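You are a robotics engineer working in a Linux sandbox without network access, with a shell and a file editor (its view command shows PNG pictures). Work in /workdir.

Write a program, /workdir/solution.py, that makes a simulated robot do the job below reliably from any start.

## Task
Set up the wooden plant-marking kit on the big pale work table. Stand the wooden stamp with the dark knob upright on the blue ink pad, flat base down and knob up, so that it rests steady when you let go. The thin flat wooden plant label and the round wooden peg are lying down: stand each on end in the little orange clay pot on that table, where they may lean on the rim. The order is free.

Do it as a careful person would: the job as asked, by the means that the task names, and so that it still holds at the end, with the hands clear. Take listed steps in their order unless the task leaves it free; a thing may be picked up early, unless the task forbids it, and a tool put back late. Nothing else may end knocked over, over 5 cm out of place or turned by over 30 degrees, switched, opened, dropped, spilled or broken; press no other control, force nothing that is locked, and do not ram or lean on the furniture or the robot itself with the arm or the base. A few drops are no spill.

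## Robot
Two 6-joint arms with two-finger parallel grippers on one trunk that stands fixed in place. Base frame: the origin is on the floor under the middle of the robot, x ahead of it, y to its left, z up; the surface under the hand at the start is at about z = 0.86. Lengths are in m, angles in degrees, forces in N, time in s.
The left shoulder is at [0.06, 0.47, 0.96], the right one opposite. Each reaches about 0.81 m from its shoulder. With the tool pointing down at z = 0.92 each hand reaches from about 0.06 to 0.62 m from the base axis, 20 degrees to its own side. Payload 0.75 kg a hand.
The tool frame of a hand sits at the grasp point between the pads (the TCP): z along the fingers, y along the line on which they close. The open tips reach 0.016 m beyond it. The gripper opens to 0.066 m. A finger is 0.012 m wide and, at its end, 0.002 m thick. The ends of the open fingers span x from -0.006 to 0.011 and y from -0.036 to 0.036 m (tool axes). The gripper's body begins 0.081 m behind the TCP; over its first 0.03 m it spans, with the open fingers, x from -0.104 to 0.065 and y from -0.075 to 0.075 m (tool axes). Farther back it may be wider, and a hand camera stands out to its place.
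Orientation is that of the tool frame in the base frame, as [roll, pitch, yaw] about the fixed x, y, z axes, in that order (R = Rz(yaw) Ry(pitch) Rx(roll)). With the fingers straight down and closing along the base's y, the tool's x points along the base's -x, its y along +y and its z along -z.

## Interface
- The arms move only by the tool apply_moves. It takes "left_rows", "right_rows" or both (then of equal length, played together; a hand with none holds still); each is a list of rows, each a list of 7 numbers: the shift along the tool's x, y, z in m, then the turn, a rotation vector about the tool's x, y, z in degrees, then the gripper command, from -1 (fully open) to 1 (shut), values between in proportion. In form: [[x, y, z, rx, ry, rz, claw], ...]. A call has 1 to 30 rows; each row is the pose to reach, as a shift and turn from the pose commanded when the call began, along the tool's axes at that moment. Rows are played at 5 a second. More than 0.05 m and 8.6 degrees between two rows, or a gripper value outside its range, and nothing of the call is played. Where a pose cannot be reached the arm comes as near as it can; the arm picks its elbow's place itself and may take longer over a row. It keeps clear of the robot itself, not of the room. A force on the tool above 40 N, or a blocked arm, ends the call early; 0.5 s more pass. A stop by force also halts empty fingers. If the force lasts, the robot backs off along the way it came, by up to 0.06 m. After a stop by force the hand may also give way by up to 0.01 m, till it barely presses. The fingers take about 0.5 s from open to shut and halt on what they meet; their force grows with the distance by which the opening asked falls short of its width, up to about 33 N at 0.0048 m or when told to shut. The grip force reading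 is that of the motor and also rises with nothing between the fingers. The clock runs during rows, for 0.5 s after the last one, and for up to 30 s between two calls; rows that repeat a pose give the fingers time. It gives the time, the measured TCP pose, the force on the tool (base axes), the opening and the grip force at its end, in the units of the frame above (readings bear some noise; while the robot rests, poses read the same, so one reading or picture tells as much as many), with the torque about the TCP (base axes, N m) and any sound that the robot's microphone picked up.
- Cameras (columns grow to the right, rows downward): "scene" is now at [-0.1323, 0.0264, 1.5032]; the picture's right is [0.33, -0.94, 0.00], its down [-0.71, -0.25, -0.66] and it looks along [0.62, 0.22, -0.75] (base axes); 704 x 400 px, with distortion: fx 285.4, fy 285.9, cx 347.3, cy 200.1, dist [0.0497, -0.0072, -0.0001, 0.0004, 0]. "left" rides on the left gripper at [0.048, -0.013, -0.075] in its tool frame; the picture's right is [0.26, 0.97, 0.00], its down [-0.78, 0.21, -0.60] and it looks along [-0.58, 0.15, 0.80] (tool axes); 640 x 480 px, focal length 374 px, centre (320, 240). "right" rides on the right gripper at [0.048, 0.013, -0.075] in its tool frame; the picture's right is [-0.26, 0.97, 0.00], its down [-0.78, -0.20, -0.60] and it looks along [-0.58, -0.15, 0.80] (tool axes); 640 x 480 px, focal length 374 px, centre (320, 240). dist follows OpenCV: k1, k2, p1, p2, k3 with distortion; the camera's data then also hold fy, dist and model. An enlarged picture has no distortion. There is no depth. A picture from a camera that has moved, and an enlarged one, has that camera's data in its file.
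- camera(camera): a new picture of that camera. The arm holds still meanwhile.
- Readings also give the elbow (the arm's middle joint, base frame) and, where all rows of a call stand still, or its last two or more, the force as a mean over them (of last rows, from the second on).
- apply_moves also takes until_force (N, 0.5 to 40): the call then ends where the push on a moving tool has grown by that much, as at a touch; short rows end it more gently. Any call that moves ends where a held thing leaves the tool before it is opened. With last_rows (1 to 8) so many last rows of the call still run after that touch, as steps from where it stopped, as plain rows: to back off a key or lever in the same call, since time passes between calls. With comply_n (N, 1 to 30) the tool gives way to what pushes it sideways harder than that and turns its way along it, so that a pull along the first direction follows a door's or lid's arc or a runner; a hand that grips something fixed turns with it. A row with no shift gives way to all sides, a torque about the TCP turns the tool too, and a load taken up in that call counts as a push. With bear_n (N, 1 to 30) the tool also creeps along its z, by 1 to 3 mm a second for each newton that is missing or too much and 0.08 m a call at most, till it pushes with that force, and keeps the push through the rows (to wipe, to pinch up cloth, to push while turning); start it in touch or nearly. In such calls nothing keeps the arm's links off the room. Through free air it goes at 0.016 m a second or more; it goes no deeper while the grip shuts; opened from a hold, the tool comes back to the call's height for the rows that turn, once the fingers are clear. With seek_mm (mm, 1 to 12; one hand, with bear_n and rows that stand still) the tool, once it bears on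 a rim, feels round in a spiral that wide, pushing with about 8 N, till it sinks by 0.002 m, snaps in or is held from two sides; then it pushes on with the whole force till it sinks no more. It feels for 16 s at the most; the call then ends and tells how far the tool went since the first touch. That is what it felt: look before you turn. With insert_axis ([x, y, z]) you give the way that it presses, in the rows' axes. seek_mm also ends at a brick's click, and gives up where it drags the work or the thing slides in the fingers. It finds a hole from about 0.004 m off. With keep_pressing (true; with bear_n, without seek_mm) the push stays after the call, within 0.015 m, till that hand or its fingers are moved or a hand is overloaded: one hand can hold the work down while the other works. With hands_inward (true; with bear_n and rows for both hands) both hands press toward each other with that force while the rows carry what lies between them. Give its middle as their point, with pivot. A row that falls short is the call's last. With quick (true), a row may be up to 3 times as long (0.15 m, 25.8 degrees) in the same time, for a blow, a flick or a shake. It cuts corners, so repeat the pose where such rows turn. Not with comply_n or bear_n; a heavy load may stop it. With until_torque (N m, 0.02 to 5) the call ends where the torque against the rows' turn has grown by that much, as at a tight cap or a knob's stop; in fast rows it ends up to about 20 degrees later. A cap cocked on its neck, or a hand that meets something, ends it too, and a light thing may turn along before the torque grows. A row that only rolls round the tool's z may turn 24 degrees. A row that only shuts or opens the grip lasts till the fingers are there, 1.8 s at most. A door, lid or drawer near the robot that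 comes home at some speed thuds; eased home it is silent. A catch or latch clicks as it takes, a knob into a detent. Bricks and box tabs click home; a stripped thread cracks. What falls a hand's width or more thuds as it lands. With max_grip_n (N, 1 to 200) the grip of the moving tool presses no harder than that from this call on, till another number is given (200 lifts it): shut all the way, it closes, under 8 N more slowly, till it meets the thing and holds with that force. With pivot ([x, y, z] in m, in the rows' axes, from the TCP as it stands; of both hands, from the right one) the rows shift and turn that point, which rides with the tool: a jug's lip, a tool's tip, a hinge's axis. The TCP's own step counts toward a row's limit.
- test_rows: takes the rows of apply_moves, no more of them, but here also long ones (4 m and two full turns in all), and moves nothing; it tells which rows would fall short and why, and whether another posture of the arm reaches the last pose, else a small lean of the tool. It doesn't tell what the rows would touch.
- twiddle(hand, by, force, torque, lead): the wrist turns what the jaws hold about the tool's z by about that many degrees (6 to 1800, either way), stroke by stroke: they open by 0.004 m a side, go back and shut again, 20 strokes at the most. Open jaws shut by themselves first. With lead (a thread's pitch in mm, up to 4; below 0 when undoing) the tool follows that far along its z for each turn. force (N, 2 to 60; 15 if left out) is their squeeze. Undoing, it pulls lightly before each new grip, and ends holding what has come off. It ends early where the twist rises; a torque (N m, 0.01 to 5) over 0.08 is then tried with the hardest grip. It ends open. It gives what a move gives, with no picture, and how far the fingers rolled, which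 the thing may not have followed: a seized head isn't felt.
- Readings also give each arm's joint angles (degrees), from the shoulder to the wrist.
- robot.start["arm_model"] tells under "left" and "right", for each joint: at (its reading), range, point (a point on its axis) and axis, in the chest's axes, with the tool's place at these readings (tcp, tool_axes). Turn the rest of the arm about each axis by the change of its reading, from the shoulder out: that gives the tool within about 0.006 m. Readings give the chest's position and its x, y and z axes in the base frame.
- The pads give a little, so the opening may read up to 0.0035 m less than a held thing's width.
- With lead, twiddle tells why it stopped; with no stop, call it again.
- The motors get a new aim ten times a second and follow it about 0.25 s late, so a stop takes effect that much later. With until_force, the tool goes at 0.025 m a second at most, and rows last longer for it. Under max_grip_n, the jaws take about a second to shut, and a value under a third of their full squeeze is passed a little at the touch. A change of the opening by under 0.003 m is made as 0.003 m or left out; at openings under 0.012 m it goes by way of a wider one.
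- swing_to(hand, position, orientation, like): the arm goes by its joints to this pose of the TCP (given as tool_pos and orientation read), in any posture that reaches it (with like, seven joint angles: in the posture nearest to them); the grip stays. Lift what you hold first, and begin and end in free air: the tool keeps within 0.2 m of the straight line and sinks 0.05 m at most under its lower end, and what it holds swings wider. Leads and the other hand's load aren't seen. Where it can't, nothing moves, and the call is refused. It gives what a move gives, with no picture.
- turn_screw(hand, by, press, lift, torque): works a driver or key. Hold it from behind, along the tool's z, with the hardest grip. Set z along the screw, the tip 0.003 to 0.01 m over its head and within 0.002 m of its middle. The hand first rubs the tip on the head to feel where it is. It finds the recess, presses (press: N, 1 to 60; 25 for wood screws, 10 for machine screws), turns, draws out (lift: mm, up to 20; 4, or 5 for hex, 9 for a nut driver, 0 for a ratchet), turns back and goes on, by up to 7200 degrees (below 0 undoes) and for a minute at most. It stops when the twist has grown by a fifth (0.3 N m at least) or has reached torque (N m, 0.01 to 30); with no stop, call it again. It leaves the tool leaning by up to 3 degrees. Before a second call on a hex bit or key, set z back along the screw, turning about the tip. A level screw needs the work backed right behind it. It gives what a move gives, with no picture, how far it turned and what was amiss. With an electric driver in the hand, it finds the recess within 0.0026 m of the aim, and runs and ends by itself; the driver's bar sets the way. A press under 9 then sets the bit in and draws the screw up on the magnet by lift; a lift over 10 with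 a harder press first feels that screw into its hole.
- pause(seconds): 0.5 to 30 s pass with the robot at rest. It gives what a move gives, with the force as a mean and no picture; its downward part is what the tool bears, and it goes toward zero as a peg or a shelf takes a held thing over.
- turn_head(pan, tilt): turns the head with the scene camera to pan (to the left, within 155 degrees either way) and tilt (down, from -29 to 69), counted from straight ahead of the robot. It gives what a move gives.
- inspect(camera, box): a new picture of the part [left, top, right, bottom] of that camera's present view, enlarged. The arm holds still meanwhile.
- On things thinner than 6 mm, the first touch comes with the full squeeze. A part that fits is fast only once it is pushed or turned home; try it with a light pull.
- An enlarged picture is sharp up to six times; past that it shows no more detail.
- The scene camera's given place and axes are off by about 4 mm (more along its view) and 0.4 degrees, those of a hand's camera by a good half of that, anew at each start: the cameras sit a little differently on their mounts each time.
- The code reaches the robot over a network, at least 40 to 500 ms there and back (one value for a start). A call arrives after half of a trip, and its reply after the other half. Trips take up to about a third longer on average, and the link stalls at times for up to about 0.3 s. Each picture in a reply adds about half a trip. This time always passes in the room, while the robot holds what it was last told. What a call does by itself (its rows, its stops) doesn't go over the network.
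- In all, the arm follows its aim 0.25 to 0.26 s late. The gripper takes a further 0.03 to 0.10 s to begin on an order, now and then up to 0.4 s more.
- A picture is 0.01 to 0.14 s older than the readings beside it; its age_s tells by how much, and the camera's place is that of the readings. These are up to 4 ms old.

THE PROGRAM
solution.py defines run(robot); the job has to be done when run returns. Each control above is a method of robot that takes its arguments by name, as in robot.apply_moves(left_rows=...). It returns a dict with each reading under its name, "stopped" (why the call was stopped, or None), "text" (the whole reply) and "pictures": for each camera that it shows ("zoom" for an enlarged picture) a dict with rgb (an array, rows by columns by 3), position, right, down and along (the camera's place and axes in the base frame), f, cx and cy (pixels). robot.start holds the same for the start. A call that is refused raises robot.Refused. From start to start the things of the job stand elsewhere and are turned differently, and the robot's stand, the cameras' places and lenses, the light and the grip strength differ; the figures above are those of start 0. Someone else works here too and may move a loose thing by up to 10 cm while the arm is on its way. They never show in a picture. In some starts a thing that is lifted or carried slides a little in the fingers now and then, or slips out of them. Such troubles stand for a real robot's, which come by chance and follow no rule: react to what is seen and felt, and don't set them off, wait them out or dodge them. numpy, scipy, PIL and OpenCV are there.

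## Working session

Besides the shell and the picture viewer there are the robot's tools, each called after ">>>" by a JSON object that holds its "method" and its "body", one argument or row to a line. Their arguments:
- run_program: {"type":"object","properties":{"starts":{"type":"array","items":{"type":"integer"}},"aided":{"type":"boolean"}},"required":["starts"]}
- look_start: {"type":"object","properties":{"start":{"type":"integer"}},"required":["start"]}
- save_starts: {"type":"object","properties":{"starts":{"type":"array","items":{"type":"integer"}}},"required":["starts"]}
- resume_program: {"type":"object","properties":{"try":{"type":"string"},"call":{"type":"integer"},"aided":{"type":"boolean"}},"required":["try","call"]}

Start 0 reads:
clock: 0.0
left_tool_pos: [0.3058, 0.1797, 1.1155]
left_orientation: [179.7, -0.3, -180.0]
left_wrist_force: [0.5, -0.8, 0.6]
left_wrist_torque: [0.06, 0.02, -0.01]
left_opening: 0.066
left_grasp_force: 0.1
left_joint angles: [49.7, 5.6, 0.0, 72.4, 0.1, 102.4, 49.7]
left_elbow: [0.117, 0.403, 1.253]
right_tool_pos: [0.2839, -0.0587, 1.1135]
right_orientation: [-179.4, -0.4, -179.9]
right_wrist_force: [0.0, 0.0, 0.3]
right_wrist_torque: [0.06, 0.01, 0.0]
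right_opening: 0.066
right_grasp_force: 0.1
right_joint angles: [61.4, 28.4, 0.0, 38.6, 0.1, 113.8, 61.3]
right_elbow: [0.1531, -0.299, 1.1961]
chest position: [0.0, 0.0001, 0.96]
chest axes: [[1.0, 0.0, 0.0], [0.0, 1.0, 0.0], [0.0, 0.0, 1.0]]
head pan, tilt: [19.5, 48.5]
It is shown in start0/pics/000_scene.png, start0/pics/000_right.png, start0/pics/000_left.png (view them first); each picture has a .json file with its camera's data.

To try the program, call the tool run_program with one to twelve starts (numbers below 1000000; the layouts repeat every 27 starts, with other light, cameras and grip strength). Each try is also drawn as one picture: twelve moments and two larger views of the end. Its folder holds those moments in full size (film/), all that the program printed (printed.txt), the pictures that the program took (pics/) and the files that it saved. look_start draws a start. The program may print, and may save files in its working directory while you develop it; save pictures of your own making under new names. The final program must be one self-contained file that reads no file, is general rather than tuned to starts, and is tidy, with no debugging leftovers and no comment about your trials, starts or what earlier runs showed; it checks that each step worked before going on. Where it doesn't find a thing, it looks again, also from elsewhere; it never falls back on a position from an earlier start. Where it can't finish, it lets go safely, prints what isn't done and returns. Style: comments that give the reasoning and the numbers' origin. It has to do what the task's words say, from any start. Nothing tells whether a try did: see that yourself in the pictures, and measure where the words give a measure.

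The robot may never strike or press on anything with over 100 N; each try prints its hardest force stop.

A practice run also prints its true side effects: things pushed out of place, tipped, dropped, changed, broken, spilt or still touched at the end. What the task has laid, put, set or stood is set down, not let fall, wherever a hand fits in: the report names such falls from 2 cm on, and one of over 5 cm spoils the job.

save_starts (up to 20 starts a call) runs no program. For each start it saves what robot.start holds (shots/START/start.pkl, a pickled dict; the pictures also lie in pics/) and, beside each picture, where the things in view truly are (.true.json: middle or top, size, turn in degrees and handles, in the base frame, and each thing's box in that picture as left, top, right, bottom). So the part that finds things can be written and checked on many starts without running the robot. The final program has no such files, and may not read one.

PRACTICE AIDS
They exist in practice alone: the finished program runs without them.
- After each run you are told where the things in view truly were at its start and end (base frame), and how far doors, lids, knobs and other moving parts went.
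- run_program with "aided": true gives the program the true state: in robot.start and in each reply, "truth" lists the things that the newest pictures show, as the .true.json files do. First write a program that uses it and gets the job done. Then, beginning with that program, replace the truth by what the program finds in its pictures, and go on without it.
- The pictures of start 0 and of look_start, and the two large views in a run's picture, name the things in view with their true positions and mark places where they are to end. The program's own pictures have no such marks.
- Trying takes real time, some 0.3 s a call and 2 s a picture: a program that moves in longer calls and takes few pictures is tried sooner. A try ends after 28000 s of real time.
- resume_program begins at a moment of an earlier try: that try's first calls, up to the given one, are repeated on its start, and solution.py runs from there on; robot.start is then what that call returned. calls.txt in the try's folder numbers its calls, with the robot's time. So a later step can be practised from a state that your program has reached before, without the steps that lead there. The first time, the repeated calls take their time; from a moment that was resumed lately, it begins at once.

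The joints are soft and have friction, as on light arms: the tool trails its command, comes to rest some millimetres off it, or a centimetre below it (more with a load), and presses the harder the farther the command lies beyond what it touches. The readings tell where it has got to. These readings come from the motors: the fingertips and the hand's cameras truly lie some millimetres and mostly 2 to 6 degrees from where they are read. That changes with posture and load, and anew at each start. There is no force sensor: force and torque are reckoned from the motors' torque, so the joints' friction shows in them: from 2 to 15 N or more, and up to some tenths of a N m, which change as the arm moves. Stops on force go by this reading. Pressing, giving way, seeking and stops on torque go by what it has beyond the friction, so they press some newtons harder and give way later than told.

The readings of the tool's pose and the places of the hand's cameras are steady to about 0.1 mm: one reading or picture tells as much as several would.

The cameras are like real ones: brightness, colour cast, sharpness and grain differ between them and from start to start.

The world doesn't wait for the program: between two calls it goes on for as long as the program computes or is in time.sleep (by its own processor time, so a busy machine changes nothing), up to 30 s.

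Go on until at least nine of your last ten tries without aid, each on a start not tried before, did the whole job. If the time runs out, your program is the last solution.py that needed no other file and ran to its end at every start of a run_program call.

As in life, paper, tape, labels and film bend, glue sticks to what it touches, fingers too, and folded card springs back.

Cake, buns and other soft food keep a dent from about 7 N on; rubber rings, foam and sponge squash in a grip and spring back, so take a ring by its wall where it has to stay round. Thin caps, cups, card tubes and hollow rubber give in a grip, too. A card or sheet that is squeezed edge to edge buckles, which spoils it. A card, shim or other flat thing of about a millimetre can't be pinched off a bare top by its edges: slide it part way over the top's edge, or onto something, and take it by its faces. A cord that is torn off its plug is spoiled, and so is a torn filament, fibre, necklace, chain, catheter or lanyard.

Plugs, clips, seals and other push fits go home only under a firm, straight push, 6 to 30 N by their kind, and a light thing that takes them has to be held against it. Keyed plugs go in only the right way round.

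```bash
cd /workdir; ls -laR . | head -50; cat start0/pics/*.json; nproc; python3 -V; pip list 2>/dev/null
```

```text
.:
total 16
drwxr-xr-x  4 agent agent 4096 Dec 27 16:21 .
drwxr-xr-x 22 root  root  4096 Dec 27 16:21 ..
drwxr-xr-x  2 agent agent 4096 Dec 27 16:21 pics
drwxr-xr-x  3 agent agent 4096 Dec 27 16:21 start0

./pics:
total 8
drwxr-xr-x 2 agent agent 4096 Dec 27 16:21 .
drwxr-xr-x 4 agent agent 4096 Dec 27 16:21 ..

./start0:
total 12
drwxr-xr-x 3 agent agent 4096 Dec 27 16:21 .
drwxr-xr-x 4 agent agent 4096 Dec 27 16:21 ..
drwxr-xr-x 2 agent agent 4096 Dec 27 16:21 pics

./start0/pics:
total 1268
drwxr-xr-x 2 agent agent   4096 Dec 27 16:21 .
drwxr-xr-x 3 agent agent   4096 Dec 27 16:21 ..
-rw-r--r-- 1 agent agent    196 Jan  1  1970 000_left.json
-rw-r--r-- 1 agent agent 395098 Jan  1  1970 000_left.png
-rw-r--r-- 1 agent agent    200 Jan  1  1970 000_right.json
-rw-r--r-- 1 agent agent 424276 Jan  1  1970 000_right.png
-rw-r--r-- 1 agent agent    276 Jan  1  1970 000_scene.json
-rw-r--r-- 1 agent agent 453598 Jan  1  1970 000_scene.png
{"position": [0.2582, 0.1669, 1.1903], "right": [-0.2581, 0.9661, 0.0066], "down": [0.7788, 0.204, 0.5932], "along": [0.5717, 0.1583, -0.8051], "f": 373.5, "cx": 320.0, "cy": 240.0, "age_s": 0.04}{"position": [0.2374, -0.0447, 1.1889], "right": [0.2515, 0.9677, -0.0127], "down": [0.7814, -0.1953, 0.5927], "along": [0.5711, -0.159, -0.8054], "f": 373.5, "cx": 320.0, "cy": 240.0, "age_s": 0.023}{"position": [-0.1323, 0.0264, 1.5032], "right": [0.3337, -0.9427, 0.0], "down": [-0.7062, -0.25, -0.6623], "along": [0.6244, 0.2211, -0.7492], "f": 285.4, "cx": 347.3, "cy": 200.1, "fy": 285.9, "dist": [0.0497, -0.0072, -0.0001, 0.0004, 0], "model": "radial", "age_s": 0.027}2
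Python 3.13.15
```

View /workdir/start0/pics/000_scene.png

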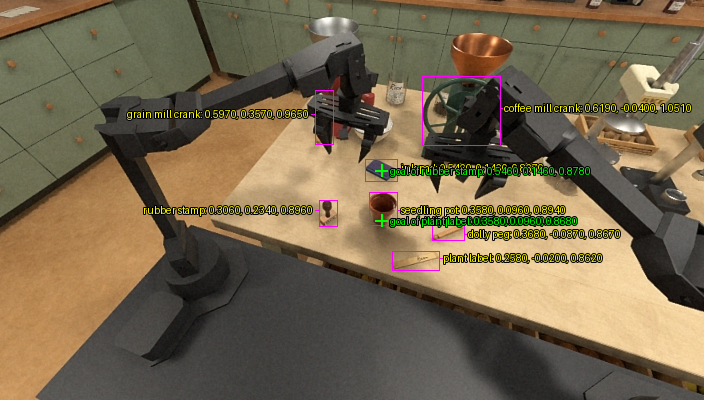

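View /workdir/start0/pics/000_right.png

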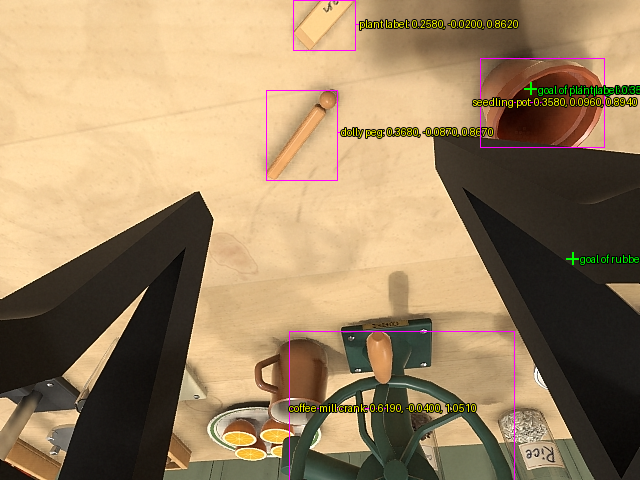

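View /workdir/start0/pics/000_left.png

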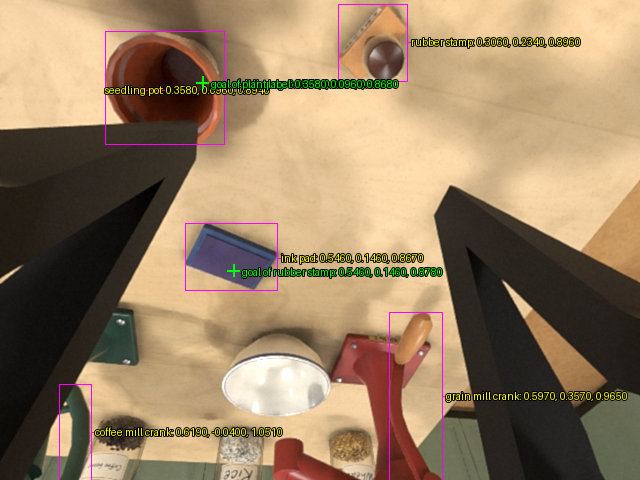

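>>> {"method": "save_starts", "body": {
  "starts": [0,1,2,3,4,5,6,7,8,9,10,11,12,13,14,15,16,17,18,19]
}}

```text
shots/0: start.pkl, pics/000_scene.true.json, pics/000_right.true.json, pics/000_left.true.json
shots/1: start.pkl, pics/000_scene.true.json, pics/000_right.true.json, pics/000_left.true.json
shots/2: start.pkl, pics/000_scene.true.json, pics/000_right.true.json, pics/000_left.true.json
shots/3: start.pkl, pics/000_scene.true.json, pics/000_right.true.json, pics/000_left.true.json
shots/4: start.pkl, pics/000_scene.true.json, pics/000_right.true.json, pics/000_left.true.json
shots/5: start.pkl, pics/000_scene.true.json, pics/000_right.true.json, pics/000_left.true.json
shots/6: start.pkl, pics/000_scene.true.json, pics/000_right.true.json, pics/000_left.true.json
shots/7: start.pkl, pics/000_scene.true.json, pics/000_right.true.json, pics/000_left.true.json
shots/8: start.pkl, pics/000_scene.true.json, pics/000_right.true.json, pics/000_left.true.json
shots/9: start.pkl, pics/000_scene.true.json, pics/000_right.true.json, pics/000_left.true.json
shots/10: start.pkl, pics/000_scene.true.json, pics/000_right.true.json, pics/000_left.true.json
shots/11: start.pkl, pics/000_scene.true.json, pics/000_right.true.json, pics/000_left.true.json
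shots/12: start.pkl, pics/000_scene.true.json, pics/000_right.true.json, pics/000_left.true.json
shots/13: start.pkl, pics/000_scene.true.json, pics/000_right.true.json, pics/000_left.true.json
shots/14: start.pkl, pics/000_scene.true.json, pics/000_right.true.json, pics/000_left.true.json
shots/15: start.pkl, pics/000_scene.true.json, pics/000_right.true.json, pics/000_left.true.json
shots/16: start.pkl, pics/000_scene.true.json, pics/000_right.true.json, pics/000_left.true.json
shots/17: start.pkl, pics/000_scene.true.json, pics/000_right.true.json, pics/000_left.true.json
shots/18: start.pkl, pics/000_scene.true.json, pics/000_right.true.json, pics/000_left.true.json
shots/19: start.pkl, pics/000_scene.true.json, pics/000_right.true.json, pics/000_left.true.json
```

```bash
cd /workdir; ls -R shots | head -40; cat shots/0/pics/*scene.true.json; python3 -c "
import numpy, scipy, cv2, PIL; print(numpy.__version__, scipy.__version__, cv2.__version__, PIL.__version__)"; python3 -c "import matplotlib"; python3 -c "import sklearn"; python3 -c "import torch"; free -g
```

```text
shots:
0
1
10
11
12
13
14
15
16
17
18
19
2
3
4
5
6
7
8
9

shots/0:
pics
start.pkl

shots/0/pics:
000_left.json
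000_left.png
000_left.true.json
000_right.json
000_right.png
000_right.true.json
000_scene.json
000_scene.png
000_scene.true.json

shots/1:
pics
start.pkl
{"time_s": 0.0, "things": [{"name": "rubber stamp", "centre": [0.306, 0.234, 0.896], "size": [0.05, 0.028, 0.072], "yaw": -30.0, "tilt": 0, "foot_top_z": [0.86, 0.932], "box": [319, 200, 337, 226]}, {"name": "ink pad", "centre": [0.546, 0.146, 0.867], "size": [0.085, 0.06, 0.015], "yaw": -108.0, "tilt": 0, "foot_top_z": [0.86, 0.875], "box": [365, 159, 397, 181]}, {"name": "dolly peg", "centre": [0.368, -0.087, 0.867], "size": [0.1, 0.015, 0.015], "yaw": 133.0, "tilt": 0, "foot_top_z": [0.86, 0.875], "box": [432, 224, 464, 240]}, {"name": "seedling pot", "centre": [0.358, 0.096, 0.894], "size": [0.074, 0.074, 0.068], "yaw": 80.0, "tilt": 0, "foot_top_z": [0.86, 0.928], "box": [369, 192, 397, 225]}, {"name": "plant label", "centre": [0.258, -0.02, 0.862], "size": [0.018, 0.12, 0.004], "yaw": -145.0, "tilt": 0, "foot_top_z": [0.86, 0.864], "box": [392, 251, 439, 270]}, {"name": "coffee mill crank", "centre": [0.619, -0.04, 1.051], "handles": [[0.573, -0.04, 0.965]], "moves": "turns", "axis": [1.0, 0.0, 0.0], "pivot": [0.635, -0.04, 1.06], "now": 0.0, "shut_open": [0.0, 360.0], "box": [422, 76, 500, 145]}, {"name": "grain mill crank", "centre": [0.597, 0.357, 0.965], "handles": [[0.573, 0.36, 0.925]], "moves": "turns", "axis": [1.0, 0.0, 0.0], "pivot": [0.635, 0.36, 1.06], "now": 0.0, "shut_open": [0.0, 360.0], "box": [315, 90, 333, 144]}]}2.3.5 1.16.1 4.12.0 12.3.0
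               total        used        free      shared  buff/cache   available
Mem:               3           0           3           0           0           3
Swap:              0           0           0Traceback (most recent call last):
  File "<string>", line 1, in <module>
    import matplotlib
ModuleNotFoundError: No module named 'matplotlib'
Traceback (most recent call last):
  File "<string>", line 1, in <module>
    import sklearn
ModuleNotFoundError: No module named 'sklearn'
Traceback (most recent call last):
  File "<string>", line 1, in <module>
    import torch
ModuleNotFoundError: No module named 'torch'
```

>>> {"method": "save_starts", "body": {
  "starts": [20,21,22,23,24,25,26,27,28,29,30,31,32,33,34,35,36,37,38,39]
}}

```text
shots/20: start.pkl, pics/000_scene.true.json, pics/000_right.true.json, pics/000_left.true.json
shots/21: start.pkl, pics/000_scene.true.json, pics/000_right.true.json, pics/000_left.true.json
shots/22: start.pkl, pics/000_scene.true.json, pics/000_right.true.json, pics/000_left.true.json
shots/23: start.pkl, pics/000_scene.true.json, pics/000_right.true.json, pics/000_left.true.json
shots/24: start.pkl, pics/000_scene.true.json, pics/000_right.true.json, pics/000_left.true.json
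shots/25: start.pkl, pics/000_scene.true.json, pics/000_right.true.json, pics/000_left.true.json
shots/26: start.pkl, pics/000_scene.true.json, pics/000_right.true.json, pics/000_left.true.json
shots/27: start.pkl, pics/000_scene.true.json, pics/000_right.true.json, pics/000_left.true.json
shots/28: start.pkl, pics/000_scene.true.json, pics/000_right.true.json, pics/000_left.true.json
shots/29: start.pkl, pics/000_scene.true.json, pics/000_right.true.json, pics/000_left.true.json
shots/30: start.pkl, pics/000_scene.true.json, pics/000_right.true.json, pics/000_left.true.json
shots/31: start.pkl, pics/000_scene.true.json, pics/000_right.true.json, pics/000_left.true.json
shots/32: start.pkl, pics/000_scene.true.json, pics/000_right.true.json, pics/000_left.true.json
shots/33: start.pkl, pics/000_scene.true.json, pics/000_right.true.json, pics/000_left.true.json
shots/34: start.pkl, pics/000_scene.true.json, pics/000_right.true.json, pics/000_left.true.json
shots/35: start.pkl, pics/000_scene.true.json, pics/000_right.true.json, pics/000_left.true.json
shots/36: start.pkl, pics/000_scene.true.json, pics/000_right.true.json, pics/000_left.true.json
shots/37: start.pkl, pics/000_scene.true.json, pics/000_right.true.json, pics/000_left.true.json
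shots/38: start.pkl, pics/000_scene.true.json, pics/000_right.true.json, pics/000_left.true.json
shots/39: start.pkl, pics/000_scene.true.json, pics/000_right.true.json, pics/000_left.true.json
```

```bash
cd /workdir; cat > show.py <<'E'
import pickle,json,glob
import numpy as np
np.set_printoptions(precision=3,suppress=True,linewidth=200)
s=pickle.load(open('shots/0/start.pkl','rb'))
for k,v in s.items():
    if k=='pictures':
        for c,p in v.items(): print(c,{a:(b if a!='rgb' else b.shape) for a,b in p.items()})
    else: print(k,':',v)
for i in range(40):
    s=pickle.load(open(f'shots/{i}/start.pkl','rb'))
    T={}
    for c in ['scene','left','right']:
        for t in json.load(open(f'shots/{i}/pics/000_{c}.true.json'))['things']:
            T.setdefault(t['name'],t)
    print(i,s['left_tool_pos'],s['right_tool_pos'],s['head pan, tilt'] if 'head pan, tilt' in s else '')
    for n,t in T.items():
        print('    ',n,t['centre'],t.get('size'),t.get('yaw'),t.get('tilt'),t.get('foot_top_z'))
E
python3 show.py | head -330
```

```text
stopped : None
text : clock: 0.0
left_tool_pos: [0.3058, 0.1797, 1.1155]
left_orientation: [179.7, -0.3, -180.0]
left_wrist_force: [0.5, -0.8, 0.6]
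left_wrist_torque: [0.06, 0.02, -0.01]
left_opening: 0.066
left_grasp_force: 0.1
left_joint angles: [49.7, 5.6, 0.0, 72.4, 0.1, 102.4, 49.7]
left_elbow: [0.117, 0.403, 1.253]
right_tool_pos: [0.2839, -0.0587, 1.1135]
right_orientation: [-179.4, -0.4, -179.9]
right_wrist_force: [0.0, 0.0, 0.3]
right_wrist_torque: [0.06, 0.01, 0.0]
right_opening: 0.066
right_grasp_force: 0.1
right_joint angles: [61.4, 28.4, 0.0, 38.6, 0.1, 113.8, 61.3]
right_elbow: [0.1531, -0.299, 1.1961]
chest position: [0.0, 0.0001, 0.96]
chest axes: [[1.0, 0.0, 0.0], [0.0, 1.0, 0.0], [0.0, 0.0, 1.0]]
head pan, tilt: [19.5, 48.5]
clock : 0.0
left_tool_pos : [0.3058, 0.1797, 1.1155]
left_orientation : [179.7, -0.3, -180.0]
left_wrist_force : [0.5, -0.8, 0.6]
left_wrist_torque : [0.06, 0.02, -0.01]
left_opening : 0.066
left_grasp_force : 0.1
left_joint angles : [49.7, 5.6, 0.0, 72.4, 0.1, 102.4, 49.7]
left_elbow : [0.117, 0.403, 1.253]
right_tool_pos : [0.2839, -0.0587, 1.1135]
right_orientation : [-179.4, -0.4, -179.9]
right_wrist_force : [0.0, 0.0, 0.3]
right_wrist_torque : [0.06, 0.01, 0.0]
right_opening : 0.066
right_grasp_force : 0.1
right_joint angles : [61.4, 28.4, 0.0, 38.6, 0.1, 113.8, 61.3]
right_elbow : [0.1531, -0.299, 1.1961]
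chest position : [0.0, 0.0001, 0.96]
chest axes : [[1.0, 0.0, 0.0], [0.0, 1.0, 0.0], [0.0, 0.0, 1.0]]
head pan, tilt : [19.5, 48.5]
scene {'position': array([-0.132,  0.026,  1.503]), 'right': array([ 0.334, -0.943,  0.   ]), 'down': array([-0.706, -0.25 , -0.662]), 'along': array([ 0.624,  0.221, -0.749]), 'f': 285.4, 'cx': 347.3, 'cy': 200.1, 'fy': 285.9, 'dist': array([ 0.05 , -0.007, -0.   ,  0.   ,  0.   ]), 'model': 'radial', 'age_s': 0.027, 'rgb': (400, 704, 3)}
right {'position': array([ 0.237, -0.045,  1.189]), 'right': array([ 0.252,  0.968, -0.013]), 'down': array([ 0.781, -0.195,  0.593]), 'along': array([ 0.571, -0.159, -0.805]), 'f': 373.5, 'cx': 320.0, 'cy': 240.0, 'age_s': 0.023, 'rgb': (480, 640, 3)}
left {'position': array([0.258, 0.167, 1.19 ]), 'right': array([-0.258,  0.966,  0.007]), 'down': array([0.779, 0.204, 0.593]), 'along': array([ 0.572,  0.158, -0.805]), 'f': 373.5, 'cx': 320.0, 'cy': 240.0, 'age_s': 0.04, 'rgb': (480, 640, 3)}
arm_model : {'left': {'at': [49.72, 5.58, 0.0, 72.42, 0.06, 102.44, 49.7], 'range': [[-175.0, 175.0], [-104.0, 70.0], [0.0, 0.0], [2.0, 178.0], [-175.0, 175.0], [-105.0, 126.0], [-175.0, 175.0]], 'point': [[0.06, 0.47, -0.048], [0.06, 0.47, 0.0], [0.06, 0.47, 0.0], [0.1172, 0.4025, 0.2928], [0.2436, 0.2533, 0.3344], [0.3069, 0.1787, 0.3552], [0.3063, 0.1792, 0.2504]], 'axis': [[0.0, 0.0, -1.0], [0.7629, 0.6465, 0.0], [0.0, 0.0, 0.0], [0.7629, 0.6465, 0.0], [-0.6323, 0.7463, -0.208], [0.7631, 0.6463, -0.001], [0.0057, -0.0052, 1.0]], 'slides': [False, False, False, False, False, False, False], 'tcp': [0.3058, 0.1797, 0.1554], 'tool_axes': [[-1.0, -0.0002, 0.0049], [-0.0002, 1.0, 0.0052], [-0.0049, 0.0052, -1.0]]}, 'right': {'at': [61.41, 28.37, 0.0, 38.59, 0.11, 113.83, 61.26], 'range': [[-175.0, 175.0], [-104.0, 70.0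], [0.0, 0.0], [2.0, 178.0], [-175.0, 175.0], [-105.0, 126.0], [-175.0, 175.0]], 'point': [[0.06, -0.47, -0.0481], [0.06, -0.47, 0.0], [0.06, -0.47, 0.0], [0.1533, -0.2988, 0.2357], [0.2414, -0.1373, 0.314], [0.2854, -0.0565, 0.3531], [0.2846, -0.0576, 0.2484]], 'axis': [[0.0, 0.0, 1.0], [-0.878, 0.4786, 0.0], [0.0, 0.0, 0.0], [-0.878, 0.4786, 0.0], [0.4404, 0.808, 0.3915], [-0.8784, 0.4779, 0.0017], [-0.008, -0.0111, -0.9999]], 'slides': [False, False, False, False, False, False, False], 'tcp': [0.2839, -0.0587, 0.1534], 'tool_axes': [[-1.0, -0.0025, 0.0073], [-0.0026, 0.9999, -0.0111], [-0.0072, -0.0111, -0.9999]]}}
0 [0.3058, 0.1797, 1.1155] [0.2839, -0.0587, 1.1135] [19.5, 48.5]
     rubber stamp [0.306, 0.234, 0.896] [0.05, 0.028, 0.072] -30.0 0 [0.86, 0.932]
     ink pad [0.546, 0.146, 0.867] [0.085, 0.06, 0.015] -108.0 0 [0.86, 0.875]
     dolly peg [0.368, -0.087, 0.867] [0.1, 0.015, 0.015] 133.0 0 [0.86, 0.875]
     seedling pot [0.358, 0.096, 0.894] [0.074, 0.074, 0.068] 80.0 0 [0.86, 0.928]
     plant label [0.258, -0.02, 0.862] [0.018, 0.12, 0.004] -145.0 0 [0.86, 0.864]
     coffee mill crank [0.619, -0.04, 1.051] None None None None
     grain mill crank [0.597, 0.357, 0.965] None None None None
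1 [0.2837, 0.0626, 1.1138] [0.2979, -0.1925, 1.1146] [-25.8, 56.1]
     rubber stamp [0.285, 0.08, 0.896] [0.05, 0.028, 0.072] -3.0 0 [0.86, 0.932]
     ink pad [0.518, 0.078, 0.867] [0.085, 0.06, 0.015] 34.0 0 [0.86, 0.875]
     dolly peg [0.246, -0.28, 0.867] [0.1, 0.015, 0.015] 84.0 0 [0.86, 0.875]
     seedling pot [0.343, -0.055, 0.894] [0.074, 0.074, 0.068] 147.0 0 [0.86, 0.928]
     plant label [0.25, -0.019, 0.862] [0.018, 0.12, 0.004] 173.0 0 [0.86, 0.864]
     coffee mill crank [0.619, -0.04, 1.051] None None None None
     citrus press ram [0.65, -0.4, 1.122] None None None None
2 [0.2532, 0.3906, 1.2074] [0.3008, -0.4697, 1.1585] [8.8, 56.3]
     rubber stamp [0.371, 0.433, 0.896] [0.05, 0.028, 0.072] 23.0 0 [0.86, 0.932]
     ink pad [0.435, 0.327, 0.867] [0.085, 0.06, 0.015] -162.0 0 [0.86, 0.875]
     dolly peg [0.287, 0.056, 0.867] [0.1, 0.015, 0.015] 128.0 0 [0.86, 0.875]
     seedling pot [0.479, 0.159, 0.894] [0.074, 0.074, 0.068] 8.0 0 [0.86, 0.928]
     plant label [0.25, 0.229, 0.862] [0.018, 0.12, 0.004] 130.0 0 [0.86, 0.864]
     citrus press ram [0.65, -0.35, 1.122] None None None None
     nutcracker ram [0.65, -0.57, 1.05] None None None None
     grain mill crank [0.597, 0.407, 0.965] None None None None
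     nutcracker lever [0.715, -0.606, 1.182] None None None None
     citrus press lever [0.716, -0.386, 1.294] None None None None
     drinking glass [0.65, -0.35, 0.91] [0.072, 0.068, 0.1] -71.0 0 [0.86, 0.96]
3 [0.308, 0.2834, 1.1153] [0.3003, -0.4701, 1.1581] [28.4, 48.3]
     rubber stamp [0.401, 0.294, 0.896] [0.05, 0.028, 0.072] -23.0 0 [0.86, 0.932]
     ink pad [0.512, 0.231, 0.867] [0.085, 0.06, 0.015] 166.0 0 [0.86, 0.875]
     dolly peg [0.335, -0.014, 0.867] [0.1, 0.015, 0.015] -136.0 0 [0.86, 0.875]
     seedling pot [0.346, 0.169, 0.894] [0.074, 0.074, 0.068] -84.0 0 [0.86, 0.928]
     plant label [0.245, 0.132, 0.862] [0.018, 0.12, 0.004] -122.0 0 [0.86, 0.864]
     grain mill crank [0.597, 0.357, 0.965] None None None None
     citrus press ram [0.65, -0.4, 1.122] None None None None
     nutcracker ram [0.65, -0.62, 1.05] None None None None
     drinking glass [0.65, -0.4, 0.91] [0.072, 0.068, 0.1] -71.0 0 [0.86, 0.96]
4 [0.4008, 0.3823, 1.115] [0.3004, -0.4699, 1.1581] [10.7, 42.4]
     rubber stamp [0.334, 0.237, 0.896] [0.05, 0.028, 0.072] 79.0 0 [0.86, 0.932]
     ink pad [0.545, 0.181, 0.867] [0.085, 0.06, 0.015] -179.0 0 [0.86, 0.875]
     dolly peg [0.328, 0.064, 0.867] [0.1, 0.015, 0.015] 6.0 0 [0.86, 0.875]
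     seedling pot [0.438, 0.057, 0.894] [0.074, 0.074, 0.068] -161.0 0 [0.86, 0.928]
     plant label [0.247, 0.15, 0.862] [0.018, 0.12, 0.004] -26.0 0 [0.86, 0.864]
     grain mill crank [0.597, 0.357, 0.965] None None None None
     citrus press ram [0.65, -0.4, 1.122] None None None None
     nutcracker ram [0.65, -0.62, 1.05] None None None None
     enamel bowl [0.71, 0.225, 0.891] [0.14, 0.14, 0.061] -75.0 0 [0.86, 0.921]
     citrus press lever [0.716, -0.436, 1.294] None None None None
     drinking glass [0.65, -0.4, 0.91] [0.072, 0.068, 0.1] -71.0 0 [0.86, 0.96]
5 [0.3072, 0.3983, 1.1157] [0.3002, -0.47, 1.1584] [25.7, 40.3]
     rubber stamp [0.377, 0.356, 0.896] [0.05, 0.028, 0.072] 98.0 0 [0.86, 0.932]
     ink pad [0.424, 0.231, 0.867] [0.085, 0.06, 0.015] -164.0 0 [0.86, 0.875]
     dolly peg [0.301, 0.098, 0.867] [0.1, 0.015, 0.015] -27.0 0 [0.86, 0.875]
     seedling pot [0.486, 0.074, 0.894] [0.074, 0.074, 0.068] -55.0 0 [0.86, 0.928]
     plant label [0.245, 0.258, 0.862] [0.018, 0.12, 0.004] 164.0 0 [0.86, 0.864]
     grain mill crank [0.597, 0.357, 0.965] None None None None
     citrus press ram [0.65, -0.4, 1.122] None None None None
     nutcracker ram [0.65, -0.62, 1.05] None None None None
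     citrus press lever [0.716, -0.436, 1.294] None None None None
     drinking glass [0.65, -0.4, 0.91] [0.072, 0.068, 0.1] -71.0 0 [0.86, 0.96]
6 [0.2962, 0.1947, 1.1152] [0.2764, -0.0901, 1.1138] [10.3, 50.0]
     rubber stamp [0.316, 0.243, 0.896] [0.05, 0.028, 0.072] 150.0 0 [0.86, 0.932]
     ink pad [0.6, 0.133, 0.867] [0.085, 0.06, 0.015] 77.0 0 [0.86, 0.875]
     dolly peg [0.411, -0.193, 0.867] [0.1, 0.015, 0.015] 139.0 0 [0.86, 0.875]
     seedling pot [0.447, 0.132, 0.894] [0.074, 0.074, 0.068] 13.0 0 [0.86, 0.928]
     plant label [0.327, -0.047, 0.862] [0.018, 0.12, 0.004] 44.0 0 [0.86, 0.864]
     coffee mill crank [0.669, 0.01, 1.051] None None None None
     grain mill crank [0.647, 0.407, 0.965] None None None None
7 [0.2871, 0.2082, 1.1147] [0.2827, -0.0652, 1.1138] [16.7, 46.0]
     rubber stamp [0.364, 0.204, 0.896] [0.05, 0.028, 0.072] -83.0 0 [0.86, 0.932]
     ink pad [0.534, 0.303, 0.867] [0.085, 0.06, 0.015] -111.0 0 [0.86, 0.875]
     dolly peg [0.515, -0.125, 0.867] [0.1, 0.015, 0.015] 155.0 0 [0.86, 0.875]
     seedling pot [0.474, 0.024, 0.894] [0.074, 0.074, 0.068] -80.0 0 [0.86, 0.928]
     plant label [0.324, -0.024, 0.862] [0.018, 0.12, 0.004] -42.0 0 [0.86, 0.864]
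     coffee mill crank [0.619, 0.01, 1.051] None None None None
     grain mill crank [0.597, 0.407, 0.965] None None None None
8 [0.3226, 0.3451, 1.1156] [0.3008, -0.4699, 1.1586] [32.7, 55.9]
     rubber stamp [0.439, 0.268, 0.896] [0.05, 0.028, 0.072] 67.0 0 [0.86, 0.932]
     ink pad [0.543, 0.218, 0.867] [0.085, 0.06, 0.015] 5.0 0 [0.86, 0.875]
     dolly peg [0.275, 0.135, 0.867] [0.1, 0.015, 0.015] -175.0 0 [0.86, 0.875]
     seedling pot [0.404, 0.121, 0.894] [0.074, 0.074, 0.068] -116.0 0 [0.86, 0.928]
     plant label [0.248, 0.272, 0.862] [0.018, 0.12, 0.004] -48.0 0 [0.86, 0.864]
     grain mill crank [0.597, 0.407, 0.965] None None None None
     citrus press ram [0.65, -0.35, 1.122] None None None None
     nutcracker ram [0.65, -0.57, 1.05] None None None None
     nutcracker lever [0.715, -0.606, 1.182] None None None None
9 [0.3116, 0.1692, 1.1142] [0.2776, -0.0852, 1.1135] [8.4, 49.6]
     rubber stamp [0.336, 0.099, 0.896] [0.05, 0.028, 0.072] -135.0 0 [0.86, 0.932]
     ink pad [0.327, 0.318, 0.867] [0.085, 0.06, 0.015] -170.0 0 [0.86, 0.875]
     dolly peg [0.253, -0.07, 0.867] [0.1, 0.015, 0.015] 22.0 0 [0.86, 0.875]
     seedling pot [0.428, -0.048, 0.894] [0.074, 0.074, 0.068] -173.0 0 [0.86, 0.928]
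     plant label [0.337, -0.009, 0.862] [0.018, 0.12, 0.004] -173.0 0 [0.86, 0.864]
     coffee mill crank [0.619, 0.06, 1.051] None None None None
     grain mill crank [0.597, 0.457, 0.965] None None None None
     citrus press ram [0.65, -0.3, 1.122] None None None None
10 [0.397, 0.4695, 1.1312] [0.3094, -0.3365, 1.1365] [-15.4, 48.7]
     rubber stamp [0.301, -0.078, 0.896] [0.05, 0.028, 0.072] 72.0 0 [0.86, 0.932]
     ink pad [0.414, 0.05, 0.867] [0.085, 0.06, 0.015] -132.0 0 [0.86, 0.875]
     dolly peg [0.351, -0.376, 0.867] [0.1, 0.015, 0.015] -171.0 0 [0.86, 0.875]
     seedling pot [0.428, -0.164, 0.894] [0.074, 0.074, 0.068] 2.0 0 [0.86, 0.928]
     plant label [0.245, -0.21, 0.862] [0.018, 0.12, 0.004] 170.0 0 [0.86, 0.864]
     grain mill crank [0.597, 0.407, 0.965] None None None None
     citrus press ram [0.65, -0.35, 1.122] None None None None
     drinking glass [0.65, -0.35, 0.91] [0.072, 0.068, 0.1] -71.0 0 [0.86, 0.96]
     nutcracker ram [0.65, -0.57, 1.05] None None None None
     citrus press lever [0.716, -0.386, 1.294] None None None None
     enamel bowl [0.71, 0.275, 0.891] [0.14, 0.14, 0.061] -75.0 0 [0.86, 0.921]
11 [0.2875, 0.04, 1.1133] [0.2992, -0.1897, 1.1148] [-16.4, 48.2]
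     rubber stamp [0.382, 0.027, 0.896] [0.05, 0.028, 0.072] 114.0 0 [0.86, 0.932]
     ink pad [0.517, 0.123, 0.867] [0.085, 0.06, 0.015] 167.0 0 [0.86, 0.875]
     dolly peg [0.253, -0.299, 0.867] [0.1, 0.015, 0.015] 176.0 0 [0.86, 0.875]
     seedling pot [0.334, -0.199, 0.894] [0.074, 0.074, 0.068] 20.0 0 [0.86, 0.928]
     plant label [0.339, -0.084, 0.862] [0.018, 0.12, 0.004] -69.0 0 [0.86, 0.864]
     coffee mill crank [0.619, -0.04, 1.051] None None None None
     citrus press ram [0.65, -0.4, 1.122] None None None None
12 [0.3568, 0.4766, 1.1157] [0.3006, -0.4698, 1.1583] [39.3, 57.7]
     rubber stamp [0.302, 0.373, 0.896] [0.05, 0.028, 0.072] -96.0 0 [0.86, 0.932]
     ink pad [0.359, 0.245, 0.867] [0.085, 0.06, 0.015] 13.0 0 [0.86, 0.875]
     dolly peg [0.358, -0.014, 0.867] [0.1, 0.015, 0.015] 15.0 0 [0.86, 0.875]
     seedling pot [0.474, 0.092, 0.894] [0.074, 0.074, 0.068] -123.0 0 [0.86, 0.928]
     plant label [0.309, 0.146, 0.862] [0.018, 0.12, 0.004] -49.0 0 [0.86, 0.864]
     grain mill crank [0.647, 0.457, 0.965] None None None None
     nutcracker ram [0.7, -0.52, 1.05] None None None None
     citrus press ram [0.7, -0.3, 1.122] None None None None
13 [0.2838, 0.0632, 1.1138] [0.3772, -0.3381, 1.1157] [-27.3, 41.7]
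     rubber stamp [0.405, 0.103, 0.896] [0.05, 0.028, 0.072] -140.0 0 [0.86, 0.932]
     ink pad [0.555, 0.071, 0.867] [0.085, 0.06, 0.015] -73.0 0 [0.86, 0.875]
     dolly peg [0.412, -0.38, 0.867] [0.1, 0.015, 0.015] 67.0 0 [0.86, 0.875]
     seedling pot [0.558, -0.18, 0.894] [0.074, 0.074, 0.068] 178.0 0 [0.86, 0.928]
     plant label [0.248, -0.199, 0.862] [0.018, 0.12, 0.004] 41.0 0 [0.86, 0.864]
     citrus press ram [0.65, -0.4, 1.122] None None None None
     drinking glass [0.65, -0.4, 0.91] [0.072, 0.068, 0.1] -71.0 0 [0.86, 0.96]
     coffee mill crank [0.619, -0.04, 1.051] None None None None
     citrus press lever [0.716, -0.436, 1.294] None None None None
     pottery mug [0.696, -0.169, 0.906] [0.117, 0.078, 0.093] -140.0 0 [0.86, 0.953]
14 [0.2828, 0.066, 1.1138] [0.2658, -0.1149, 1.1146] [2.2, 42.8]
     rubber stamp [0.31, 0.077, 0.896] [0.05, 0.028, 0.072] 163.0 0 [0.86, 0.932]
     ink pad [0.477, 0.168, 0.867] [0.085, 0.06, 0.015] 100.0 0 [0.86, 0.875]
     dolly peg [0.574, -0.245, 0.867] [0.1, 0.015, 0.015] 135.0 0 [0.86, 0.875]
     seedling pot [0.578, -0.072, 0.894] [0.074, 0.074, 0.068] 107.0 0 [0.86, 0.928]
     plant label [0.306, -0.134, 0.862] [0.018, 0.12, 0.004] -70.0 0 [0.86, 0.864]
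     grain mill crank [0.647, 0.157, 0.965] None None None None
     coffee mill crank [0.669, -0.24, 1.051] None None None None
15 [0.3356, 0.4173, 1.1647] [0.3004, -0.4697, 1.1584] [35.8, 58.8]
     rubber stamp [0.275, 0.407, 0.896] [0.05, 0.028, 0.072] 80.0 0 [0.86, 0.932]
     ink pad [0.525, 0.296, 0.867] [0.085, 0.06, 0.015] 124.0 0 [0.86, 0.875]
     dolly peg [0.37, 0.016, 0.867] [0.1, 0.015, 0.015] -136.0 0 [0.86, 0.875]
     seedling pot [0.394, 0.186, 0.894] [0.074, 0.074, 0.068] 83.0 0 [0.86, 0.928]
     plant label [0.286, 0.1, 0.862] [0.018, 0.12, 0.004] -174.0 0 [0.86, 0.864]
     grain mill crank [0.597, 0.357, 0.965] None None None None
     citrus press ram [0.65, -0.4, 1.122] None None None None
     nutcracker ram [0.65, -0.62, 1.05] None None None None
     drinking glass [0.65, -0.4, 0.91] [0.072, 0.068, 0.1] -71.0 0 [0.86, 0.96]
16 [0.2648, 0.1185, 1.1148] [0.2837, -0.0625, 1.1135] [-11.4, 52.3]
     rubber stamp [0.443, 0.151, 0.896] [0.05, 0.028, 0.072] 88.0 0 [0.86, 0.932]
     ink pad [0.52, 0.255, 0.867] [0.085, 0.06, 0.015] 56.0 0 [0.86, 0.875]
     dolly peg [0.431, -0.23, 0.867] [0.1, 0.015, 0.015] -64.0 0 [0.86, 0.875]
     seedling pot [0.56, -0.071, 0.894] [0.074, 0.074, 0.068] -117.0 0 [0.86, 0.928]
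     plant label [0.329, 0.092, 0.862] [0.018, 0.12, 0.004] 105.0 0 [0.86, 0.864]
     coffee mill crank [0.619, -0.04, 1.051] None None None None
     grain mill crank [0.597, 0.357, 0.965] None None None None
17 [0.2715, 0.1026, 1.1371] [0.3043, -0.1811, 1.1146] [-7.8, 36.0]
     rubber stamp [0.423, 0.107, 0.896] [0.05, 0.028, 0.072] -19.0 0 [0.86, 0.932]
     ink pad [0.517, 0.082, 0.867] [0.085, 0.06, 0.015] 55.0 0 [0.86, 0.875]
     dolly peg [0.493, -0.228, 0.867] [0.1, 0.015, 0.015] -177.0 0 [0.86, 0.875]
     seedling pot [0.5, -0.063, 0.894] [0.074, 0.074, 0.068] 87.0 0 [0.86, 0.928]
     plant label [0.418, -0.047, 0.862] [0.018, 0.12, 0.004] -13.0 0 [0.86, 0.864]
     coffee mill crank [0.619, 0.06, 1.051] None None None None
     citrus press ram [0.65, -0.3, 1.122] None None None None
     drinking glass [0.65, -0.3, 0.91] [0.072, 0.068, 0.1] -71.0 0 [0.86, 0.96]
18 [0.2814, 0.3757, 1.141] [0.3003, -0.4706, 1.1585] [32.3, 53.9]
     rubber stamp [0.298, 0.355, 0.896] [0.05, 0.028, 0.072] -20.0 0 [0.86, 0.932]
     ink pad [0.368, 0.471, 0.867] [0.085, 0.06, 0.015] -79.0 0 [0.86, 0.875]
     dolly peg [0.438, 0.045, 0.867] [0.1, 0.015, 0.015] -1.0 0 [0.86, 0.875]
     seedling pot [0.485, 0.221, 0.894] [0.074, 0.074, 0.068] -96.0 0 [0.86, 0.928]
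     plant label [0.276, 0.202, 0.862] [0.018, 0.12, 0.004] 152.0 0 [0.86, 0.864]
     grain mill crank [0.597, 0.407, 0.965] None None None None
     citrus press ram [0.65, -0.35, 1.122] None None None None
     nutcracker ram [0.65, -0.57, 1.05] None None None None
     nutcracker lever [0.715, -0.606, 1.182] None None None None
     drinking glass [0.65, -0.35, 0.91] [0.072, 0.068, 0.1] -71.0 0 [0.86, 0.96]
19 [0.2697, 0.107, 1.1145] [0.2554, -0.1378, 1.1519] [-16.2, 43.3]
     rubber stamp [0.383, 0.142, 0.896] [0.05, 0.028, 0.072] 15.0 0 [0.86, 0.932]
     ink pad [0.495, 0.124, 0.867] [0.085, 0.06, 0.015] -62.0 0 [0.86, 0.875]
     dolly peg [0.483, -0.238, 0.867] [0.1, 0.015, 0.015] 41.0 0 [0.86, 0.875]
     seedling pot [0.513, -0.119, 0.894] [0.074, 0.074, 0.068] 10.0 0 [0.86, 0.928]
     plant label [0.387, -0.083, 0.862] [0.018, 0.12, 0.004] -9.0 0 [0.86, 0.864]
     coffee mill crank [0.669, 0.06, 1.051] None None None None
20 [0.2817, 0.0705, 1.114] [0.3333, -0.2526, 1.1154] [-20.2, 43.6]
     rubber stamp [0.379, 0.096, 0.896] [0.05, 0.028, 0.072] -99.0 0 [0.86, 0.932]
     ink pad [0.487, 0.003, 0.867] [0.085, 0.06, 0.015] 72.0 0 [0.86, 0.875]
     dolly peg [0.507, -0.284, 0.867] [0.1, 0.015, 0.015] -118.0 0 [0.86, 0.875]
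     seedling pot [0.477, -0.147, 0.894] [0.074, 0.074, 0.068] 29.0 0 [0.86, 0.928]
     plant label [0.315, -0.02, 0.862] [0.018, 0.12, 0.004] 172.0 0 [0.86, 0.864]
     citrus press ram [0.7, -0.3, 1.122] None None None None
     coffee mill crank [0.669, 0.06, 1.051] None None None None
     drinking glass [0.7, -0.3, 0.91] [0.072, 0.068, 0.1] -71.0 0 [0.86, 0.96]
21 [0.2805, 0.2168, 1.1578] [0.2876, -0.0387, 1.1134] [3.7, 36.8]
     rubber stamp [0.381, 0.322, 0.896] [0.05, 0.028, 0.072] 51.0 0 [0.86, 0.932]
     ink pad [0.536, 0.352, 0.867] [0.085, 0.06, 0.015] 15.0 0 [0.86, 0.875]
     dolly peg [0.369, -0.144, 0.867] [0.1, 0.015, 0.015] -72.0 0 [0.86, 0.875]
     seedling pot [0.61, 0.137, 0.894] [0.074, 0.074, 0.068] -80.0 0 [0.86, 0.928]
     plant label [0.474, 0.136, 0.862] [0.018, 0.12, 0.004] 139.0 0 [0.86, 0.864]
     coffee mill crank [0.619, 0.06, 1.051] None None None None
     citrus press ram [0.65, -0.3, 1.122] None None None None
     grain mill crank [0.596, 0.458, 0.965] None None None None
22 [0.3968, 0.4709, 1.1106] [0.3749, -0.3506, 1.1156] [-31.0, 40.3]
     rubber stamp [0.244, -0.144, 0.896] [0.05, 0.028, 0.072] -129.0 0 [0.86, 0.932]
     ink pad [0.581, -0.018, 0.867] [0.085, 0.06, 0.015] 162.0 0 [0.86, 0.875]
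     dolly peg [0.447, -0.423, 0.867] [0.1, 0.015, 0.015] -52.0 0 [0.86, 0.875]
     seedling pot [0.423, -0.225, 0.894] [0.074, 0.074, 0.068] -95.0 0 [0.86, 0.928]
     plant label [0.287, -0.053, 0.862] [0.018, 0.12, 0.004] 169.0 0 [0.86, 0.864]
     grain mill crank [0.597, 0.358, 0.965] None None None None
     citrus press ram [0.65, -0.4, 1.122] None None None None
     drinking glass [0.65, -0.4, 0.91] [0.072, 0.068, 0.1] -71.0 0 [0.86, 0.96]
     citrus press lever [0.716, -0.436, 1.294] None None None None
     coffee mill crank [0.619, -0.04, 1.051] None None None None
     pottery mug [0.696, -0.169, 0.906] [0.117, 0.078, 0.093] -140.0 0 [0.86, 0.953]
23 [0.2728, 0.1001, 1.1137] [0.2995, -0.1892, 1.1149] [-3.4, 47.0]
     rubber stamp [0.251, 0.01, 0.896] [0.05, 0.028, 0.072] 48.0 0 [0.86, 0.932]
     ink pad [0.41, 0.145, 0.867] [0.085, 0.06, 0.015] -179.0 0 [0.86, 0.875]
     dolly peg [0.461, -0.224, 0.867] [0.1, 0.015, 0.015] 48.0 0 [0.86, 0.875]
     seedling pot [0.359, -0.065, 0.894] [0.074, 0.074, 0.068] -167.0 0 [0.86, 0.928]
     plant label [0.286, -0.122, 0.862] [0.018, 0.12, 0.004] 168.0 0 [0.86, 0.864]
     coffee mill crank [0.619, 0.01, 1.051] None None None None
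     citrus press ram [0.65, -0.35, 1.122] None None None None
     drinking glass [0.65, -0.35, 0.91] [0.072, 0.068, 0.1] -71.0 0 [0.86, 0.96]
24 [0.3241, 0.41, 1.1591] [0.3003, -0.4693, 1.1586] [21.6, 48.5]
     rubber stamp [0.429, 0.445, 0.896] [0.05, 0.028, 0.072] -6.0 0 [0.86, 0.932]
     ink pad [0.441, 0.359, 0.867] [0.085, 0.06, 0.015] -90.0 0 [0.86, 0.875]
     dolly peg [0.303, 0.047, 0.867] [0.1, 0.015, 0.015] 145.0 0 [0.86, 0.875]
     seedling pot [0.298, 0.17, 0.894] [0.074, 0.074, 0.068] 159.0 0 [0.86, 0.928]
     plant label [0.328, 0.345, 0.862] [0.018, 0.12, 0.004] 7.0 0 [0.86, 0.864]
     grain mill crank [0.597, 0.407, 0.965] None None None None
     citrus press ram [0.65, -0.35, 1.122] None None None None
     nutcracker ram [0.65, -0.57, 1.05] None None None None
     nutcracker lever [0.715, -0.606, 1.182] None None None None
     citrus press lever [0.716, -0.386, 1.294] None None None None
25 [0.3116, 0.2789, 1.1152] [0.3004, -0.4698, 1.1584] [-0.7, 60.6]
     rubber stamp [0.358, 0.199, 0.896] [0.05, 0.028, 0.072] 58.0 0 [0.86, 0.932]
     ink pad [0.446, 0.183, 0.867] [0.085, 0.06, 0.015] -61.0 0 [0.86, 0.875]
     dolly peg [0.455, -0.088, 0.867] [0.1, 0.015, 0.015] -120.0 0 [0.86, 0.875]
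     seedling pot [0.339, -0.015, 0.894] [0.074, 0.074, 0.068] -24.0 0 [0.86, 0.928]
     plant label [0.225, 0.187, 0.862] [0.018, 0.12, 0.004] -19.0 0 [0.86, 0.864]
     grain mill crank [0.597, 0.407, 0.965] None None None None
     citrus press ram [0.65, -0.35, 1.122] None None None None
     nutcracker ram [0.65, -0.57, 1.05] None None None None
     coffee mill crank [0.619, 0.01, 1.051] None None None None
     nutcracker lever [0.715, -0.606, 1.182] None None None None
26 [0.2674, 0.1138, 1.1141] [0.2713, -0.1039, 1.1428] [-0.3, 40.5]
     rubber stamp [0.3, 0.091, 0.896] [0.05, 0.028, 0.072] -180.0 0 [0.86, 0.932]
     ink pad [0.552, 0.068, 0.867] [0.085, 0.06, 0.015] -132.0 0 [0.86, 0.875]
     dolly peg [0.423, -0.177, 0.867] [0.1, 0.015, 0.015] -139.0 0 [0.86, 0.875]
     seedling pot [0.518, -0.068, 0.894] [0.074, 0.074, 0.068] -3.0 0 [0.86, 0.928]
     plant label [0.349, 0.002, 0.862] [0.018, 0.12, 0.004] -22.0 0 [0.86, 0.864]
     coffee mill crank [0.669, -0.04, 1.051] None None None None
27 [0.2544, 0.1394, 1.1535] [0.2816, -0.0699, 1.1138] [21.8, 51.8]
     rubber stamp [0.306, 0.234, 0.896] [0.05, 0.028, 0.072] -30.0 0 [0.86, 0.932]
     ink pad [0.546, 0.146, 0.867] [0.085, 0.06, 0.015] -108.0 0 [0.86, 0.875]
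     dolly peg [0.368, -0.087, 0.867] [0.1, 0.015, 0.015] 133.0 0 [0.86, 0.875]
     seedling pot [0.358, 0.096, 0.894] [0.074, 0.074, 0.068] 80.0 0 [0.86, 0.928]
     plant label [0.258, -0.02, 0.862] [0.018, 0.12, 0.004] -145.0 0 [0.86, 0.864]
     coffee mill crank [0.619, -0.04, 1.051] None None None None
     grain mill crank [0.597, 0.357, 0.965] None None None None
28 [0.2722, 0.1009, 1.1142] [0.3114, -0.1689, 1.114] [-20.3, 55.5]
     rubber stamp [0.285, 0.08, 0.896] [0.05, 0.028, 0.072] -3.0 0 [0.86, 0.932]
     ink pad [0.518, 0.078, 0.867] [0.085, 0.06, 0.015] 35.0 0 [0.86, 0.875]
     dolly peg [0.246, -0.28, 0.867] [0.1, 0.015, 0.015] 84.0 0 [0.86, 0.875]
     seedling pot [0.343, -0.055, 0.894] [0.074, 0.074, 0.068] 147.0 0 [0.86, 0.928]
     plant label [0.25, -0.019, 0.862] [0.018, 0.12, 0.004] 173.0 0 [0.86, 0.864]
     coffee mill crank [0.619, -0.04, 1.051] None None None None
     grain mill crank [0.597, 0.358, 0.965] None None None None
29 [0.25, 0.3687, 1.1692] [0.3007, -0.4698, 1.1583] [28.8, 45.6]
     rubber stamp [0.371, 0.433, 0.896] [0.05, 0.028, 0.072] 23.0 0 [0.86, 0.932]
     ink pad [0.435, 0.327, 0.867] [0.085, 0.06, 0.015] -162.0 0 [0.86, 0.875]
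     dolly peg [0.287, 0.056, 0.867] [0.1, 0.015, 0.015] 128.0 0 [0.86, 0.875]
     seedling pot [0.479, 0.159, 0.894] [0.074, 0.074, 0.068] 8.0 0 [0.86, 0.928]
     plant label [0.25, 0.229, 0.862] [0.018, 0.12, 0.004] 130.0 0 [0.86, 0.864]
     citrus press ram [0.65, -0.35, 1.122] None None None None
     nutcracker ram [0.65, -0.57, 1.05] None None None None
     grain mill crank [0.597, 0.407, 0.965] None None None None
     nutcracker lever [0.715, -0.606, 1.182] None None None None
     drinking glass [0.65, -0.35, 0.91] [0.072, 0.068, 0.1] -71.0 0 [0.86, 0.96]
30 [0.4044, 0.4096, 1.115] [0.3005, -0.4702, 1.1577] [5.0, 53.1]
```

```bash
cd /workdir; cat > mont.py <<'E'
import sys,cv2,numpy as np
def mont(files,cols,out,scale=1.0,labels=None):
    ims=[]
    for k,f in enumerate(files):
        im=cv2.imread(f) if isinstance(f,str) else f
        im=cv2.resize(im,None,fx=scale,fy=scale,interpolation=cv2.INTER_AREA if scale<1 else cv2.INTER_CUBIC)
        lab=labels[k] if labels else (f[-30:] if isinstance(f,str) else str(k))
        cv2.putText(im,lab,(4,14),0,0.45,(0,255,255),1)
        ims.append(im)
    h=max(i.shape[0] for i in ims);w=max(i.shape[1] for i in ims)
    rows=(len(ims)+cols-1)//cols
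    M=np.zeros((rows*h,cols*w,3),np.uint8)
    for k,i in enumerate(ims): M[k//cols*h:k//cols*h+i.shape[0],k%cols*w:k%cols*w+i.shape[1]]=i
    cv2.imwrite(out,M)
if __name__=='__main__':
    mont(sys.argv[4:],int(sys.argv[2]),sys.argv[1],float(sys.argv[3]))
E
mkdir -p v; python3 mont.py v/a.png 3 0.9 $(for i in 1 2 3 4 5 6 7 8 9 10 11 12; do echo shots/$i/pics/000_scene.png; done)
python3 mont.py v/b.png 3 0.9 $(for i in 13 14 15 16 17 18 19 20 21 22 23 24; do echo shots/$i/pics/000_scene.png; done)
```

```text
(no output)
```

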